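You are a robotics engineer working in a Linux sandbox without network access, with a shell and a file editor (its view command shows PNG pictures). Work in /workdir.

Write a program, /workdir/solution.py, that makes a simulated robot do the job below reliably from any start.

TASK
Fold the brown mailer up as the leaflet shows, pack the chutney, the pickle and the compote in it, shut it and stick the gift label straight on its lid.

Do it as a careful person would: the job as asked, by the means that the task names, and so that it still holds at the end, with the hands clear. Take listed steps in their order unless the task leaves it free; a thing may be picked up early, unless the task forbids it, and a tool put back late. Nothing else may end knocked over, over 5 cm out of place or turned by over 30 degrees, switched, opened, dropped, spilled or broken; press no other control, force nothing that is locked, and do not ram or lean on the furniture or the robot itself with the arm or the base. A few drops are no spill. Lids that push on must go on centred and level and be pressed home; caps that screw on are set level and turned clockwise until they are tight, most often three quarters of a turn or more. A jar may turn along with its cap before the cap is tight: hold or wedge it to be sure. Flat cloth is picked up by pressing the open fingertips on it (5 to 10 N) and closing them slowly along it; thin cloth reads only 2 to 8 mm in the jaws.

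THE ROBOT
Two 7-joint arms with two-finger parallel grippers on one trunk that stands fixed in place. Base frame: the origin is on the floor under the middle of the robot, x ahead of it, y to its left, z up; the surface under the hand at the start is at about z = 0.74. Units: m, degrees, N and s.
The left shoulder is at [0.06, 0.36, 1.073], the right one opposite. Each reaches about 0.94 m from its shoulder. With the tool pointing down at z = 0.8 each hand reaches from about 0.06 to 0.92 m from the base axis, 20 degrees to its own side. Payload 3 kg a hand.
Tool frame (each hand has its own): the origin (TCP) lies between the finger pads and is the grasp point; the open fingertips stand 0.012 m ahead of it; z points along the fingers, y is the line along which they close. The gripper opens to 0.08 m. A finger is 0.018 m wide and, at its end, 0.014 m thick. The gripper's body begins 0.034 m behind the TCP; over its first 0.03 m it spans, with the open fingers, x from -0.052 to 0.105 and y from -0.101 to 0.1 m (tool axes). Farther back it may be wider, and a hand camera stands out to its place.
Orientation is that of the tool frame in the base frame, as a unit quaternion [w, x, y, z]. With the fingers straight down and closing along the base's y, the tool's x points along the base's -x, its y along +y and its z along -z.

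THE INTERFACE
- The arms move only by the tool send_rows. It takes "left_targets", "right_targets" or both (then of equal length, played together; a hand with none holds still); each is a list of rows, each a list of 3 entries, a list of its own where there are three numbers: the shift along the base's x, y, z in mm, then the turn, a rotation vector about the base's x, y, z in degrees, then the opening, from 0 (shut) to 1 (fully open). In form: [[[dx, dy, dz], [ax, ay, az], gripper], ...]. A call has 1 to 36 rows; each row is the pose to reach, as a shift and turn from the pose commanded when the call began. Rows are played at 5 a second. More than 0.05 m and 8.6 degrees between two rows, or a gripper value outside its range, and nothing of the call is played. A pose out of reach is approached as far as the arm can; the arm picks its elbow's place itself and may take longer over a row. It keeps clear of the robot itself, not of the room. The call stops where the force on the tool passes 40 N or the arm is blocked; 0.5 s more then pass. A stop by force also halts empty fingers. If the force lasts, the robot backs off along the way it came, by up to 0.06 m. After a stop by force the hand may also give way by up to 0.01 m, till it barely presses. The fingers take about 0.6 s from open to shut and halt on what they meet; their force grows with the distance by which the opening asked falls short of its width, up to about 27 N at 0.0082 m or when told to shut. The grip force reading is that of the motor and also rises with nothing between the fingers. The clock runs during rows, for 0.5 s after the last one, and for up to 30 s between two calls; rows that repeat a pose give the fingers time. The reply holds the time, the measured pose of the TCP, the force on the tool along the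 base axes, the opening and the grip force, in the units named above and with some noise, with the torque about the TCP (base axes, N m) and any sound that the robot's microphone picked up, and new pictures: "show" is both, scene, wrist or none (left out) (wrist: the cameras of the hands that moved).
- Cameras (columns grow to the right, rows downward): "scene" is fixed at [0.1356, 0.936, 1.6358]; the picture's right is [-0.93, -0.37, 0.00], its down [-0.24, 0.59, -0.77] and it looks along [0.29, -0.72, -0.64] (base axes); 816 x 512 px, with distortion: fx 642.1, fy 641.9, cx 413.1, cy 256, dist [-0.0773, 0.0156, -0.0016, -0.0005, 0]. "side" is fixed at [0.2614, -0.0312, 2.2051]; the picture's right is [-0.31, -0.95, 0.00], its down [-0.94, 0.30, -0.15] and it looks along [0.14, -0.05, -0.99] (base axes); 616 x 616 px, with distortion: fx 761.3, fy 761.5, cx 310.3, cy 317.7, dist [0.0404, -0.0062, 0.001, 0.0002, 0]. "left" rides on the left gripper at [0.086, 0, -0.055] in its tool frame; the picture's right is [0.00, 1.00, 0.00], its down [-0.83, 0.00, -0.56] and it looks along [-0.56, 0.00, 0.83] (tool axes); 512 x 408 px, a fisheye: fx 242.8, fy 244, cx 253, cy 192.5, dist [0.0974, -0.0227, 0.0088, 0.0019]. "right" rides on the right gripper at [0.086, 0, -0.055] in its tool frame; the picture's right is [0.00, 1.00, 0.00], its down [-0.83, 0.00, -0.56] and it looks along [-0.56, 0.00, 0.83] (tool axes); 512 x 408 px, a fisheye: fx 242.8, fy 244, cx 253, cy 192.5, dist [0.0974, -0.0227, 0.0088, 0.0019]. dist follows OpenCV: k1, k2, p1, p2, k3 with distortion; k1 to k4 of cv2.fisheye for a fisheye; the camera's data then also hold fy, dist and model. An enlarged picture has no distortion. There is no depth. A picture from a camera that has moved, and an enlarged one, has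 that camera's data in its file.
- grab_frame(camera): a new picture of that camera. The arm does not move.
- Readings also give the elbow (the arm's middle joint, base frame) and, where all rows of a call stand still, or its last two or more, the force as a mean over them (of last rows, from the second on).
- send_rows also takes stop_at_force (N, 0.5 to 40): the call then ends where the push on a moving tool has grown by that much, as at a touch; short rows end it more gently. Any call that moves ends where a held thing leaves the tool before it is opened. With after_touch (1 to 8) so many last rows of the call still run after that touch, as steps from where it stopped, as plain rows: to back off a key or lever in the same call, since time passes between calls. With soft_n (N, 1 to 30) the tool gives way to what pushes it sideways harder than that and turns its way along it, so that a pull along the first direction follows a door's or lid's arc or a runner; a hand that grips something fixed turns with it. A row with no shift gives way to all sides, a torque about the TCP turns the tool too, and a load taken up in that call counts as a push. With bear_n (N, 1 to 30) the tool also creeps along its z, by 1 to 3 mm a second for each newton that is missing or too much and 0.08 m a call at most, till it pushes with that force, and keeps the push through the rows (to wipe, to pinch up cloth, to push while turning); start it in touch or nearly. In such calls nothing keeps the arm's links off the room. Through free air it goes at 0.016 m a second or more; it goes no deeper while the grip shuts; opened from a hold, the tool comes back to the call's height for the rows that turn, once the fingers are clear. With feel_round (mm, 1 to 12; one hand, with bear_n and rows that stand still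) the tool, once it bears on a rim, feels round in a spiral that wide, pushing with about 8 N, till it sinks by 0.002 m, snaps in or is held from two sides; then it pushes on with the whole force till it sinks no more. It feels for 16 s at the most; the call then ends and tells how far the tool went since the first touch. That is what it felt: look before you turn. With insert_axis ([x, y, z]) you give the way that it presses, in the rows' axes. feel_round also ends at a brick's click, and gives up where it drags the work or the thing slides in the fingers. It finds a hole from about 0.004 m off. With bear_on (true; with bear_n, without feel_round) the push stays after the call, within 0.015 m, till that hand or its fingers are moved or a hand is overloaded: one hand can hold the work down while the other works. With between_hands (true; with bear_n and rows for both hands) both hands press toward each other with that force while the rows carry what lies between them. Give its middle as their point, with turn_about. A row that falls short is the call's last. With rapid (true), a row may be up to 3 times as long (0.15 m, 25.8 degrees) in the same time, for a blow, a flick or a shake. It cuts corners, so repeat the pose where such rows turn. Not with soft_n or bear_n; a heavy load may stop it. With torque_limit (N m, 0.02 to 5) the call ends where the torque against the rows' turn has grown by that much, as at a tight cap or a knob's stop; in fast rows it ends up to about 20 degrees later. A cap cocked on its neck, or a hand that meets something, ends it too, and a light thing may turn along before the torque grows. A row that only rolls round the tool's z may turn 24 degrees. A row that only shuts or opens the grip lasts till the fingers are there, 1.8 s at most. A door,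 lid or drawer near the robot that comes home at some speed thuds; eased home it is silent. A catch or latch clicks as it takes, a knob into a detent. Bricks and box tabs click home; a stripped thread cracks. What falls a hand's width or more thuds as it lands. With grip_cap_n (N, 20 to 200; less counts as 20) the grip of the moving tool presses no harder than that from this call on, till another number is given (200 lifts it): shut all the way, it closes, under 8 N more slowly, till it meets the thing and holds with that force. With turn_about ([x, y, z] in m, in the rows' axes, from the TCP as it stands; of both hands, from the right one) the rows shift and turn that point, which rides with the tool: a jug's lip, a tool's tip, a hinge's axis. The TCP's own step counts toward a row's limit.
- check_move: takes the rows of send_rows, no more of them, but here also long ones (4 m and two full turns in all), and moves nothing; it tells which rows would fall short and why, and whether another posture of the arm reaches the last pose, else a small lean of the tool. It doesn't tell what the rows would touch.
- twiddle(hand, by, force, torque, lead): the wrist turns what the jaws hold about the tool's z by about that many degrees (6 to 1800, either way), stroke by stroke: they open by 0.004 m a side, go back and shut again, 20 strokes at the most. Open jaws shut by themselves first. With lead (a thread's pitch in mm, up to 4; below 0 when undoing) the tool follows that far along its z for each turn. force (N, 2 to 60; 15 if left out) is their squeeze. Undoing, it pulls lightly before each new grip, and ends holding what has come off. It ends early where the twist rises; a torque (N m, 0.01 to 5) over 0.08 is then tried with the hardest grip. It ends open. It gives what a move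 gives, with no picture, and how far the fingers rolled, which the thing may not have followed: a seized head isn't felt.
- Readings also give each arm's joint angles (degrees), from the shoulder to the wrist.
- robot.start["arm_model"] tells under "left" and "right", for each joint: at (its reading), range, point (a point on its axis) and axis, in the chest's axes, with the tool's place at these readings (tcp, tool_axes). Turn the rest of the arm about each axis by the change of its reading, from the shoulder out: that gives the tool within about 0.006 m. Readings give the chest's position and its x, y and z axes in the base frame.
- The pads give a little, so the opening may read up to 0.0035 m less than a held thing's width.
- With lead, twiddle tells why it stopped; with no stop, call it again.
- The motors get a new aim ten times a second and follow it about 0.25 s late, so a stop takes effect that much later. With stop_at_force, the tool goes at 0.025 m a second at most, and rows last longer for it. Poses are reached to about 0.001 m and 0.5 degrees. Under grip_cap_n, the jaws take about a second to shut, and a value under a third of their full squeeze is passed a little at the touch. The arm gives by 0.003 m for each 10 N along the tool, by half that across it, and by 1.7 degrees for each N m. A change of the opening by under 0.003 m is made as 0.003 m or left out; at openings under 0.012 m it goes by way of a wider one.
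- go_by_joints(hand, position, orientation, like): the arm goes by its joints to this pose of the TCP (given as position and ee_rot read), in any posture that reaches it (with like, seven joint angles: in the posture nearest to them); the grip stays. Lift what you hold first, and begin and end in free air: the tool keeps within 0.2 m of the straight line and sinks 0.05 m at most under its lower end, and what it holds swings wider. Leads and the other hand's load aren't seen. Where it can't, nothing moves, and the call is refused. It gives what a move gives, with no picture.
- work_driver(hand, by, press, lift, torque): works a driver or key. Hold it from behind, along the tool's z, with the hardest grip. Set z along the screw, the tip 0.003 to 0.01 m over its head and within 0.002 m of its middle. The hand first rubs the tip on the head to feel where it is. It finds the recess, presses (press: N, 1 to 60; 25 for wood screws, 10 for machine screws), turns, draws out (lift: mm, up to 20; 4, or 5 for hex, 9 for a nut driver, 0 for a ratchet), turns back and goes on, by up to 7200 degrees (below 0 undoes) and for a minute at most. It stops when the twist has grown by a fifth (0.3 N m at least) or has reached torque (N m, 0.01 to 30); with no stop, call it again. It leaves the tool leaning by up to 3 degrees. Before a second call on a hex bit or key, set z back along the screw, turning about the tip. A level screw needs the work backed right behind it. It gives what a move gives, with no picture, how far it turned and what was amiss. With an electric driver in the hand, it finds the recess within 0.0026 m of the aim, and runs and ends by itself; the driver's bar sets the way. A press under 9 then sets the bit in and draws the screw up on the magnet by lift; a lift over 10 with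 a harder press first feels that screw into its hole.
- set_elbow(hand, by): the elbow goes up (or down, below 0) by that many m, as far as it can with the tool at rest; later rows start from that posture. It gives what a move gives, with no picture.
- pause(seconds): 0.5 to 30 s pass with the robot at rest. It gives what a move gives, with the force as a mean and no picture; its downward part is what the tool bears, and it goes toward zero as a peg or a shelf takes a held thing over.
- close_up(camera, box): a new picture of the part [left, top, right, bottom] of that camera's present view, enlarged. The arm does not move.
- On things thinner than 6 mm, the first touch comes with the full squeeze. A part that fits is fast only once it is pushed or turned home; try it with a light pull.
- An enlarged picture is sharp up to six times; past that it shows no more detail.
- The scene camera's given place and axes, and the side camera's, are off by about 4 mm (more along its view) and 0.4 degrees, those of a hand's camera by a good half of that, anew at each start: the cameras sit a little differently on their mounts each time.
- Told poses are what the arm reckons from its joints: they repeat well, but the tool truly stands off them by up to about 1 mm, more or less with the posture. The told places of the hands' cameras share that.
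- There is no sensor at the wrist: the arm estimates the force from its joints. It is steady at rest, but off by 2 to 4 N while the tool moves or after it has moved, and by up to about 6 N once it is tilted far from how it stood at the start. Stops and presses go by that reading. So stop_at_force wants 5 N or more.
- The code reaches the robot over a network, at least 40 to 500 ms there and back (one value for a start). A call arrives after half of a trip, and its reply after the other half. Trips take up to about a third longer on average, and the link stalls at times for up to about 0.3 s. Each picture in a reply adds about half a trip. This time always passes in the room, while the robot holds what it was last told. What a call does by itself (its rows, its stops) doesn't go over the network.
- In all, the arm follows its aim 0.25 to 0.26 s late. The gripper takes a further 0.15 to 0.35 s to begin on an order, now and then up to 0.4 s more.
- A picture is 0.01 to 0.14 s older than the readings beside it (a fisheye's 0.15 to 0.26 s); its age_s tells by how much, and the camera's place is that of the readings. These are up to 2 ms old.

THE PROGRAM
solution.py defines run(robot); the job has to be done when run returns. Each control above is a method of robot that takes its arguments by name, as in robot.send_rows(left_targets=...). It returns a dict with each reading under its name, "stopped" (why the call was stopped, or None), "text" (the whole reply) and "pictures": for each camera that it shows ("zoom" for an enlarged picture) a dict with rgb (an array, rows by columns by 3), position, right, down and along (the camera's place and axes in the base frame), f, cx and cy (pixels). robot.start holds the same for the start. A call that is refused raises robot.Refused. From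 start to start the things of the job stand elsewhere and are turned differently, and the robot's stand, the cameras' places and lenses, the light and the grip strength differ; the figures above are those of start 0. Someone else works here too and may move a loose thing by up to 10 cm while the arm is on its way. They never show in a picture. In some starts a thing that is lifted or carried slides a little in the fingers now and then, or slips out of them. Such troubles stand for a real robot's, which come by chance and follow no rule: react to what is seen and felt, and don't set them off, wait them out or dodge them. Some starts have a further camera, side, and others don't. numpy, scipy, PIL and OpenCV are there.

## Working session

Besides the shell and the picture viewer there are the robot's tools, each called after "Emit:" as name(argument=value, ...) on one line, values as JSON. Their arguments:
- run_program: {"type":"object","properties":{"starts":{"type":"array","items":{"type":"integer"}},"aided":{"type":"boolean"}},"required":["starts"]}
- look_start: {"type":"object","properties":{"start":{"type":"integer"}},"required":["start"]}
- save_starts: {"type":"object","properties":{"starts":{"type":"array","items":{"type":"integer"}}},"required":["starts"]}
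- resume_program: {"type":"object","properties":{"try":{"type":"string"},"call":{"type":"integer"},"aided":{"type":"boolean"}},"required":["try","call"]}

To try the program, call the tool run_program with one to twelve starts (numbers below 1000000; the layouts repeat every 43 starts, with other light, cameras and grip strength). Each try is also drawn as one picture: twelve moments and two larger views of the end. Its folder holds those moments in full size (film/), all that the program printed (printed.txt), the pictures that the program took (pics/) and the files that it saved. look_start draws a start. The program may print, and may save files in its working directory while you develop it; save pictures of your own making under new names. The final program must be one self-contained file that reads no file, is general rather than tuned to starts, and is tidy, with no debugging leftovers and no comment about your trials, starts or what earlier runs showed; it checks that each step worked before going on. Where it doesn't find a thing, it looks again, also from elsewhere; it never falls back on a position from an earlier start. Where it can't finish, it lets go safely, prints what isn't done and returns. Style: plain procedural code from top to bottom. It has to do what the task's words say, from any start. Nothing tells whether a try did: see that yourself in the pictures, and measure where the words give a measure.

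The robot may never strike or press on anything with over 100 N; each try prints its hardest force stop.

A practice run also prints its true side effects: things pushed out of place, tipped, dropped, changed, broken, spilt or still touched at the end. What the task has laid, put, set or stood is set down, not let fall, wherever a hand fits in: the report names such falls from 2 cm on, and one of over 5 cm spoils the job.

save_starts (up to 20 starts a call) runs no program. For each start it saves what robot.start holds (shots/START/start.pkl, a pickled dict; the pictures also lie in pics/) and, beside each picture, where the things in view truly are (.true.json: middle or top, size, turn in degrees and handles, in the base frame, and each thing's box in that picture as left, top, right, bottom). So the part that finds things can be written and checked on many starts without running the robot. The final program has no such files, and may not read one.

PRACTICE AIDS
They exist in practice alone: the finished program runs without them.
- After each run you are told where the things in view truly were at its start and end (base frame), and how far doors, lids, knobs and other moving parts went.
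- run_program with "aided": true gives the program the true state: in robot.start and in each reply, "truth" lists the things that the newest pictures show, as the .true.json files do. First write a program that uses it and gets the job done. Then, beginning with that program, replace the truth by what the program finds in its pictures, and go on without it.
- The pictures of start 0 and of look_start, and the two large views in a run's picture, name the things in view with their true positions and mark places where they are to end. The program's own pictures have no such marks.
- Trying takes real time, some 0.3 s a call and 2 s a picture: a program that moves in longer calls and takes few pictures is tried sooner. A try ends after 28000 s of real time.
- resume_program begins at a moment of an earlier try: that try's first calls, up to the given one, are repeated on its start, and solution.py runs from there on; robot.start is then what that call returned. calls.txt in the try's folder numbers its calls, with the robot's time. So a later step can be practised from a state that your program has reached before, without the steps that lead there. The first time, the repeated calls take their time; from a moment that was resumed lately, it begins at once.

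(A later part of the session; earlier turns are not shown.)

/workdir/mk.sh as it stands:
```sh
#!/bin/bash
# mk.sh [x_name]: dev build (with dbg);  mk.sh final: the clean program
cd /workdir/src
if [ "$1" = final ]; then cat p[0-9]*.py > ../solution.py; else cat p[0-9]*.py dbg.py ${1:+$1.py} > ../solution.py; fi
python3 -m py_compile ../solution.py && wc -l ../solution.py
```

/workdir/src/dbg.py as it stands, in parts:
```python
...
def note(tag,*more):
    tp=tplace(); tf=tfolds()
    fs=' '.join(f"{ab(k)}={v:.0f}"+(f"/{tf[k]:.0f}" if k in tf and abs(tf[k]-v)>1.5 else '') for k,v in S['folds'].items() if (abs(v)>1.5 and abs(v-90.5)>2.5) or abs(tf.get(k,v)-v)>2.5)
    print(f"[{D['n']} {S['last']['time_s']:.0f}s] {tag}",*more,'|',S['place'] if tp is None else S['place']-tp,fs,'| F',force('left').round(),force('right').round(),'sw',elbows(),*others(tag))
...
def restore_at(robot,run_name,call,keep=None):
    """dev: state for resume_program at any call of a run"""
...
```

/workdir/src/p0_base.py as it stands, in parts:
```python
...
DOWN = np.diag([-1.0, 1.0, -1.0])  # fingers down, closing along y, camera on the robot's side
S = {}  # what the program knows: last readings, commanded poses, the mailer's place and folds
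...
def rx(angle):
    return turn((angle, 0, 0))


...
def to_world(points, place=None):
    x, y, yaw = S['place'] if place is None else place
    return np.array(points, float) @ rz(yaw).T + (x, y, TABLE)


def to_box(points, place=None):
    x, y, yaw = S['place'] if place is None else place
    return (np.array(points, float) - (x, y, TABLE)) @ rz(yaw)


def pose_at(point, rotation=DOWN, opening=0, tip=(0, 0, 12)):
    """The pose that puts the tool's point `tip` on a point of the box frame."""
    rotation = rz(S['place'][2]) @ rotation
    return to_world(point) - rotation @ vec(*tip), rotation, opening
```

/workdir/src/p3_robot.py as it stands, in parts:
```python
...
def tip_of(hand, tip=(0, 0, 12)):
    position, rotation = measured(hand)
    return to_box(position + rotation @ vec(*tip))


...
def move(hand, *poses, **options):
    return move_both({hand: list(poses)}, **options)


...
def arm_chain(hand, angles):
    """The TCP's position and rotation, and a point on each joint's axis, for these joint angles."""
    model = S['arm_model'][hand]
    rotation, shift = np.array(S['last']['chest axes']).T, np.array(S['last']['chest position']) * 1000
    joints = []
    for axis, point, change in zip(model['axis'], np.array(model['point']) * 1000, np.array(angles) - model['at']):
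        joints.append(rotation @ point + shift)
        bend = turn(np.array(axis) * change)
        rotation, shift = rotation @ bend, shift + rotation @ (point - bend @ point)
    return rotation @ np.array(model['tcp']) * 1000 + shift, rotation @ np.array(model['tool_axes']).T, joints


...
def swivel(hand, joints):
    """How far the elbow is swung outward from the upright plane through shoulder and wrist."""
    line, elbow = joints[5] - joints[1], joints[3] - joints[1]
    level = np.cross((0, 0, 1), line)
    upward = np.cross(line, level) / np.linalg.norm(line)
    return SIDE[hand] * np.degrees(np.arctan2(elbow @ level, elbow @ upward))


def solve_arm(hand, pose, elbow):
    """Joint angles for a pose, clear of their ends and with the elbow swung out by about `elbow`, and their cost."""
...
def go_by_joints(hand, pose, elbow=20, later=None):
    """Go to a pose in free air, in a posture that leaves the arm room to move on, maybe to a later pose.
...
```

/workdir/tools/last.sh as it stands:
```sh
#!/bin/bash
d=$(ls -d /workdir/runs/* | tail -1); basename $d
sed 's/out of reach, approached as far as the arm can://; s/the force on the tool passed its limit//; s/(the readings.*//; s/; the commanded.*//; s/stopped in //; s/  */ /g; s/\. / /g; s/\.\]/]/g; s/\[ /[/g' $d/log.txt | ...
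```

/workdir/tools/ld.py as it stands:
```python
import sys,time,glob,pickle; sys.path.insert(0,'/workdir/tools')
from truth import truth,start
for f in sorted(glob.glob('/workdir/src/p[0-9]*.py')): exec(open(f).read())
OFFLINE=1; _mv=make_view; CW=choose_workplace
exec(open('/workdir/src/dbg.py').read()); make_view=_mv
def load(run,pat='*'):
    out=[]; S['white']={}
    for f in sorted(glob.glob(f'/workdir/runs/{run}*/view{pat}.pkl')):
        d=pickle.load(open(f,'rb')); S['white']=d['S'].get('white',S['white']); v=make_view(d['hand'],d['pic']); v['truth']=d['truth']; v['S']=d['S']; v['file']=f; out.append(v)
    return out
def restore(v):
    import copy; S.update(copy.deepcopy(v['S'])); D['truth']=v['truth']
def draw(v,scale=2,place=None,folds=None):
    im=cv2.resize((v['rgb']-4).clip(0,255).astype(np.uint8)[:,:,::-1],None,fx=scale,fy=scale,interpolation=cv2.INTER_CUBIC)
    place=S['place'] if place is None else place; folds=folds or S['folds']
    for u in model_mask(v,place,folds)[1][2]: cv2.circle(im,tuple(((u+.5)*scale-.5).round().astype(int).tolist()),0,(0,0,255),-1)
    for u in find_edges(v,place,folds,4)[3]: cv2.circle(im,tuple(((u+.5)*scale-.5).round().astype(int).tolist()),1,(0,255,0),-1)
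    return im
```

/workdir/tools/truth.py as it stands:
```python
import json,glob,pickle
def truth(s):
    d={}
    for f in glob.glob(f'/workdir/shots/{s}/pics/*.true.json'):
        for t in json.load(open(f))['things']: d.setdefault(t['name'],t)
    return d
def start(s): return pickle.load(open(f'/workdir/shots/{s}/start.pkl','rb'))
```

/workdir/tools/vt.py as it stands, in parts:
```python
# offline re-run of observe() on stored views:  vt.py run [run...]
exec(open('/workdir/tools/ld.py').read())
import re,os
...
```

```bash
cd /workdir; cat > /tmp/a.py <<'EOF'
exec(open('/workdir/tools/ld.py').read())
P=builtins.print
for f in sorted(glob.glob('/workdir/runs/09[058]_*/stage5.pkl')):
    d=pickle.load(open(f,'rb')); S.update(d['S'])
    def palm(y, z): return pose_at((0, y, z), rx(-12) @ DOWN, 80, (0, -30, -35))
    q,c=solve_arm('left',palm(107,80),35); now=np.array(S['last']['left_joint angles'])
    log=[l for l in open(f.replace('stage5.pkl','log.txt')) if 'hold_left_ridge |' in l]
    path=np.array([to_box(arm_chain('left',a)[0]) for a in np.linspace(now,q,5)]).round()
    P(f.split('/')[3],S['place'].round(),now.round(),q.round(),round(c,1),round(swivel('left',arm_chain('left',q)[2])),path[2],log[0].split('|')[1][:18],log[0].split('sw')[1][:5])
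P(S['arm_model']['left']['range'])
EOF
python3 /tmp/a.py | sed 's/\. / /g; s/  */ /g'; sed -n '341,349p' runs/098_start28/calls.txt | tr '\n' ';';  sed -n '331,337p' runs/098_start9/calls.txt | tr '\n' ';'
```

```text
341 614.3 s grab_frame;342 616.6 s send_rows;343 623.0 s go_by_joints;344 624.4 s send_rows;345 626.8 s send_rows;346 628.4 s send_rows;347 630.4 s send_rows;348 631.6 s send_rows;349 632.4 s send_rows;331 605.9 s grab_frame;332 608.0 s send_rows;333 613.2 s go_by_joints;334 614.6 s send_rows;335 616.9 s send_rows;336 617.9 s send_rows;337 619.1 s send_rows;Traceback (most recent call last):
  File "/tmp/a.py", line 9, in <module>
    P(f.split('/')[3],S['place'].round(),now.round(),q.round(),round(c,1),round(swivel('left',arm_chain('left',q)[2])),path[2],log[0].split('|')[1][:18],log[0].split('sw')[1][:5])
                                                                                                                               ~~~^^^
IndexError: list index out of range
```

```bash
cd /workdir; sed -i 's/^    path=/    if not log: continue\n    path=/' /tmp/a.py; python3 /tmp/a.py | sed 's/\. / /g; s/  */ /g'
```

```text
[[-164.0, 164.0], [-99.0, 99.0], [-164.0, 164.0], [6.0, 174.0], [-164.0, 164.0], [-33.0, 179.0], [-209.0, 119.0]]
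```

```bash
cd /workdir; sed -i "s/'hold_left_ridge |' in l/'] hold_left_ridge' in l/" /tmp/a.py; python3 /tmp/a.py | sed 's/\. / /g; s/  */ /g'
```

```text
090_start22 [455 119 1.] [ 38 -13 -46 162 -19 28 11.] [-60 41 56 148 -70 23 59.] 0.0 35 [-42 282 35.] [ 1.1 -1.6 -0.1] [24,
090_start33 [448 172 0.] [ 60 -28 -80 157 -48 39 21.] [-69 41 57 150 -68 24 48.] 0.0 35 [-21 331 95.] [ 0.2 -2.4 0 ] [24,
090_start37 [475 99 4.] [ 13 -8 -14 161 -4 27 7.] [-55 42 55 145 -69 23 63.] 0.0 35 [-38 249 33.] [0.5 0.4 0.1] F=9 [26,
090_start41 [481 62 2.] [ 82 -31 -86 153 -52 42 41.] [-48 43 54 142 -67 23 64.] 0.0 35 [ 37 326 129.] [ 6.5 44.6 0 ] [28,
095_start16 [381 -5 2.] [ 77 -45 -73 168 -62 49 64.] [ 5 20 32 157 31 -2 7.] 3.0 11 [ 41 213 167.] [ 0.1 -1.6 0.3] [13,
095_start35 [467 37 1.] [ 117 19 -103 156 36 34 -17.] [-45 43 54 142 -68 23 68.] 0.0 35 [-79 326 -25.] [ 0.4 -2 -0.2] [70,
095_start38 [451 114 9.] [ 60 -35 -74 163 -55 43 42.] [-59 38 54 151 -76 19 73.] 0.1 32 [ 33 337 107.] [-7.7 1.1 6 ] [65,
095_start41 [482 68 3.] [ 27 -6 -24 158 -5 28 9.] [-49 43 54 142 -68 23 65.] 0.0 35 [-33 254 29.] [ 0.8 -2.5 -0.4] [68,
098_start14 [483 282 3.] [-37 2 12 148 -1 30 -24.] [-80 42 56 145 -58 27 29.] 0.0 35 [-33 213 41.] [-1.8 0.1 0.6] [40,
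098_start28 [464 23 2.] [ 48 -9 -41 160 -12 28 20.] [-41 41 52 142 -68 21 71.] 0.0 33 [-15 272 40.] [-14.9 32.7 7 [64,
098_start39 [414 69 3.] [ 56 -28 -63 166 -45 36 36.] [-10 19 34 158 28 1 -2.] 3.1 11 [ 31 225 128.] [-0.9 0 0.4] [10,
098_start9 [447 8 4.] [ 36 -11 -24 163 -9 27 23.] [-40 41 53 143 -72 21 79.] 0.0 33 [-15 263 39.] [-23.6 -11.5 12 [58,
[[-164.0, 164.0], [-99.0, 99.0], [-164.0, 164.0], [6.0, 174.0], [-164.0, 164.0], [-33.0, 179.0], [-209.0, 119.0]]
```

```bash
cd /workdir; cat > src/x_hold.py <<'EOF'
def shot(name):
    for c in ('scene','side'):
        try: p=command('grab_frame',camera=c)['pictures'][c]
        except Exception: continue
        q=to_world((0,110,150))/1000-np.array(p['position']); u=np.array([q@p['right'],q@p['down']])/(q@p['along'])*p['f']+(p['cx'],p['cy'])
        r=command('close_up',camera=c,box=[max(int(u[0]-140),0),max(int(u[1]-110),0),int(u[0]+140),int(u[1]+110)])
        cv2.imwrite(f'{name}_{c}.png',r['pictures']['zoom']['rgb'][:,:,::-1])
    command('grab_frame',camera='right')
_c3=command
def command(name,**k):
    r=_c3(name,**k)
    if name in('send_rows','go_by_joints'): note(name,tip_of('left').round(),np.round(r['left_joint angles']))
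    return r
def run(robot):
    restore_at(robot,'098_start9',331); command('grab_frame',camera='right')
    def palm(y, z): return pose_at((0, y, z), rx(-12) @ DOWN, 80, (0, -30, -35))
    go_by_joints('left', palm(200, 200), 35, palm(107, 80)); shot('a')
    move('left', palm(150, 190)); move('left', palm(107, 180)); shot('b')
    for z in (150,120,100,82): move('left', palm(107, z))
    shot('c')
EOF
./mk.sh x_hold
```

```text
1700 ../solution.py
```

Emit:
resume_program(try="098_start9", call=331, aided=true)

```text
start 9: the program ran to its end; ended at 624 s after 26 calls; force stops 0; side effects: none; picture: runs/108_start9/film.png
truly, at the start (base frame, m): brown mailer middle [0.377, -0.046, 0.741], turned -75.0 degrees; chutney middle [0.461, 0.264, 0.762], turned -159.0 degrees; brown mailer inside top [0.381, -0.045, 0.743], turned -75.0 degrees; pickle middle [0.499, 0.395, 0.762], turned -155.0 degrees; compote middle [0.719, 0.133, 0.762], turned -116.0 degrees; gift label middle [0.633, -0.328, 0.815], turned -101.0 degrees; brown mailer right lid wing middle [0.603, -0.113, 0.741], turned to 0.0 degrees (shut 90.0, open 0.0); brown mailer right back ear middle [0.508, -0.151, 0.741], turned to 0.0 degrees (shut 90.0, open 0.0); label feeder middle [0.659, -0.332, 0.777], turned -101.0 degrees; brown mailer lid middle [0.571, 0.005, 0.741], turned to -0.0 degrees (shut 90.0, open 0.0); leaflet middle [0.892, -0.126, 0.873], turned -94.0 degrees; brown mailer tuck flap middle [0.663, 0.03, 0.741], turned to -0.0 degrees (shut 90.0, open 0.0); brown mailer back wall middle [0.475, -0.02, 0.741], turned to -0.0 degrees (shut 90.0, open 0.0); brown mailer left lid wing middle [0.541, 0.124, 0.741], turned to 0.0 degrees (shut 90.0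, open 0.0); brown mailer left back ear middle [0.439, 0.11, 0.741], turned to 0.0 degrees (shut 90.0, open 0.0); brown mailer right outer wall middle [0.413, -0.184, 0.741], turned to 0.0 degrees (shut 90.0, open 0.0)
truly, at the end (base frame, m): brown mailer middle [0.458, 0.012, 0.741], turned -92.0 degrees; chutney middle [0.59, 0.43, 0.762], turned -151.0 degrees; brown mailer inside top [0.462, 0.012, 0.743], turned -92.0 degrees; pickle middle [0.5, 0.4, 0.762], turned -155.0 degrees; compote middle [0.605, 0.34, 0.762], turned -116.0 degrees; gift label middle [0.633, -0.328, 0.815], turned -101.0 degrees; brown mailer left front ear middle [0.425, 0.118, 0.776], turned to 89.6 degrees (shut 90.0, open 0.0); brown mailer left outer wall middle [0.463, 0.12, 0.776], turned to 89.6 degrees (shut 90.0, open 0.0); brown mailer left inner wall middle [0.462, 0.113, 0.777], turned to 91.4 degrees (shut 90.0, open 0.0); brown mailer left wall top middle [0.462, 0.117, 0.811], turned to 88.0 degrees (shut 90.0, open 0.0); brown mailer left back ear middle [0.499, 0.116, 0.775], turned to 89.6 degrees (shut 90.0, open 0.0); brown mailer front wall middle [0.391, 0.015, 0.776], turned to 87.9 degrees (shut 90.0, open 0.0); brown mailer left lid wing middle [0.531, 0.132, 0.877], turned to -1.5 degrees (shut 90.0, open 0.0); brown mailer back wall middle [0.525, 0.009, 0.776], turned to 89.6 degrees (shut 90.0, open 0.0); brown mailer right inner wall middle [0.45, -0.203, 0.756], turned to 24.5 degrees (shut 90.0, open 0.0); brown mailer right lid wing middle [0.523, -0.114, 0.877], turned to -3.4 degrees (shut 90.0, open 0.0)
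truly, parts that move: brown mailer right lid wing turns from 90 (shut) to 0 (open) degrees: 0 at the start, -3.9 to 0.4 on the way, -3.4 at the end; brown mailer right back ear turns from 90 (shut) to 0 (open) degrees: 0 at the start, 0 to 172 on the way, 86.3 at the end; brown mailer lid turns from 90 (shut) to 0 (open) degrees: -0 at the start, -1.1 to 0.1 on the way, -0.3 at the end; brown mailer tuck flap turns from 90 (shut) to 0 (open) degrees: -0 at the start, -0 to -0 on the way, -0 at the end; brown mailer back wall turns from 90 (shut) to 0 (open) degrees: -0 at the start, -0 to 92 on the way, 89.6 at the end; brown mailer left lid wing turns from 90 (shut) to 0 (open) degrees: 0 at the start, -2.8 to 1.2 on the way, -1.5 at the end; brown mailer left back ear turns from 90 (shut) to 0 (open) degrees: 0 at the start, 0 to 172 on the way, 89.6 at the end; brown mailer right outer wall turns from 90 (shut) to 0 (open) degrees: 0 at the start, 0 to 0.7 on the way, 0 at the end
```

```bash
cd /workdir; tools/last.sh 230 | head -60; d=$(ls -d runs/* | tail -1); python3 - <<EOF
import cv2,glob,numpy as np
ims=[[cv2.resize(cv2.imread(f),(540,420)) for f in sorted(glob.glob('$d/[abc]_'+c+'.png'))] for c in ('scene','side')]
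cv2.imwrite('view/a.png',np.vstack([np.hstack(r) for r in ims if r]))
EOF
```

```text
108_start9
[334 609s] send_rows [-17 269 226] [34 -27 -22 159 -13 46 26] | [0 -0.8 -0.1] rbe=92/86 rfe=92/85 ri=24 rw=0/-3 | F [0 1 2] [3 2 1] sw [11, -3]
[335 614s] go_by_joints [1 220 239] [-92 65 108 151 -56 66 61] | [-10.6 -4.1 6.1] rbe=92/86 rfe=92/85 ri=24 rw=0/-3 | F [1 -0 1] [2 1 -0] sw [65, -3]
[336 616s] send_rows [-0 220 148] [-87 61 92 154 -69 54 64] | [-11 -3.9 6.2] ri=24 rw=0/-3 | F [-0 -1 2] [2 0 -0] sw [61, -3]
[342 617s] send_rows [0 169 138] [-76 59 88 150 -71 52 72] | [-10.9 -3.9 6.2] ri=24 rw=0/-3 | F [-2 2 2] [1 0 0] sw [59, -3]
[343 618s] send_rows [0 126 128] [-66 58 84 146 -72 49 77] | [-11 -3.9 6.2] ri=24 rw=0/-3 | F [-1 1 2] [1 -1 -1] sw [58, -3]
[349 620s] send_rows [-0 126 98] [-63 59 79 146 -78 47 79] | [-11 -3.8 6.3] ri=24 | F [-0 0 2] [1 0 -2] sw [58, -3]
[350 621s] send_rows [-0 126 68] [-59 60 73 144 -82 44 81] | [-11 -3.8 6.3] ri=24 | F [-0 0 3] [1 -0 -2] sw [57, -3]
[351 622s] send_rows [-0 127 47] [-57 60 69 143 -85 43 82] | [-11 -3.8 6.3] ri=24 | F [-1 -1 2] [1 -0 -2] sw [57, -3]
[352 623s] send_rows [0 126 30] [-55 62 66 142 -88 42 84] | [-11 -3.8 6.3] ri=24 rw=0/-3 | F [-1 1 1] [1 0 -2] sw [57, -3]
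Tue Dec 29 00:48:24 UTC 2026
```

View /workdir/view/a.png

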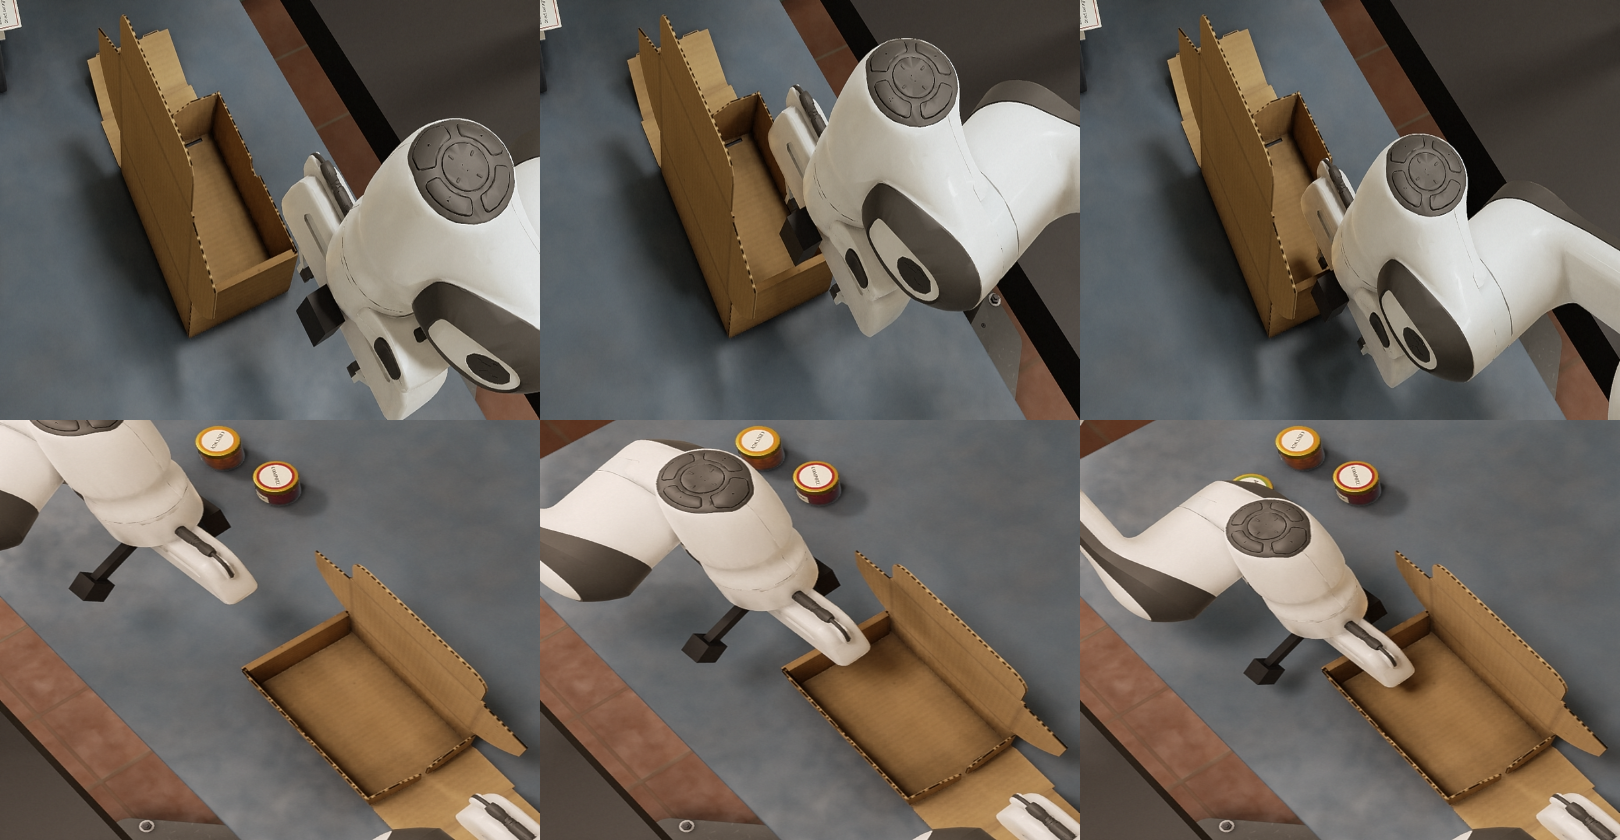

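```bash
cd /workdir && wc -l src/*.py
```

```text
  124 src/dbg.py
   75 src/p0_base.py
   68 src/p1_model.py
  155 src/p2_vision.py
   58 src/p2b_things.py
  268 src/p3_robot.py
  156 src/p4_place.py
  147 src/p5_clear.py
  301 src/p6_fold.py
  190 src/p7_pack.py
  122 src/p8_label.py
   16 src/p9_run.py
   14 src/x_drag.py
   20 src/x_hold.py
   21 src/x_label.py
   22 src/x_latch.py
   21 src/x_prong.py
   16 src/x_scan.py
   18 src/x_survey.py
 1812 total
```

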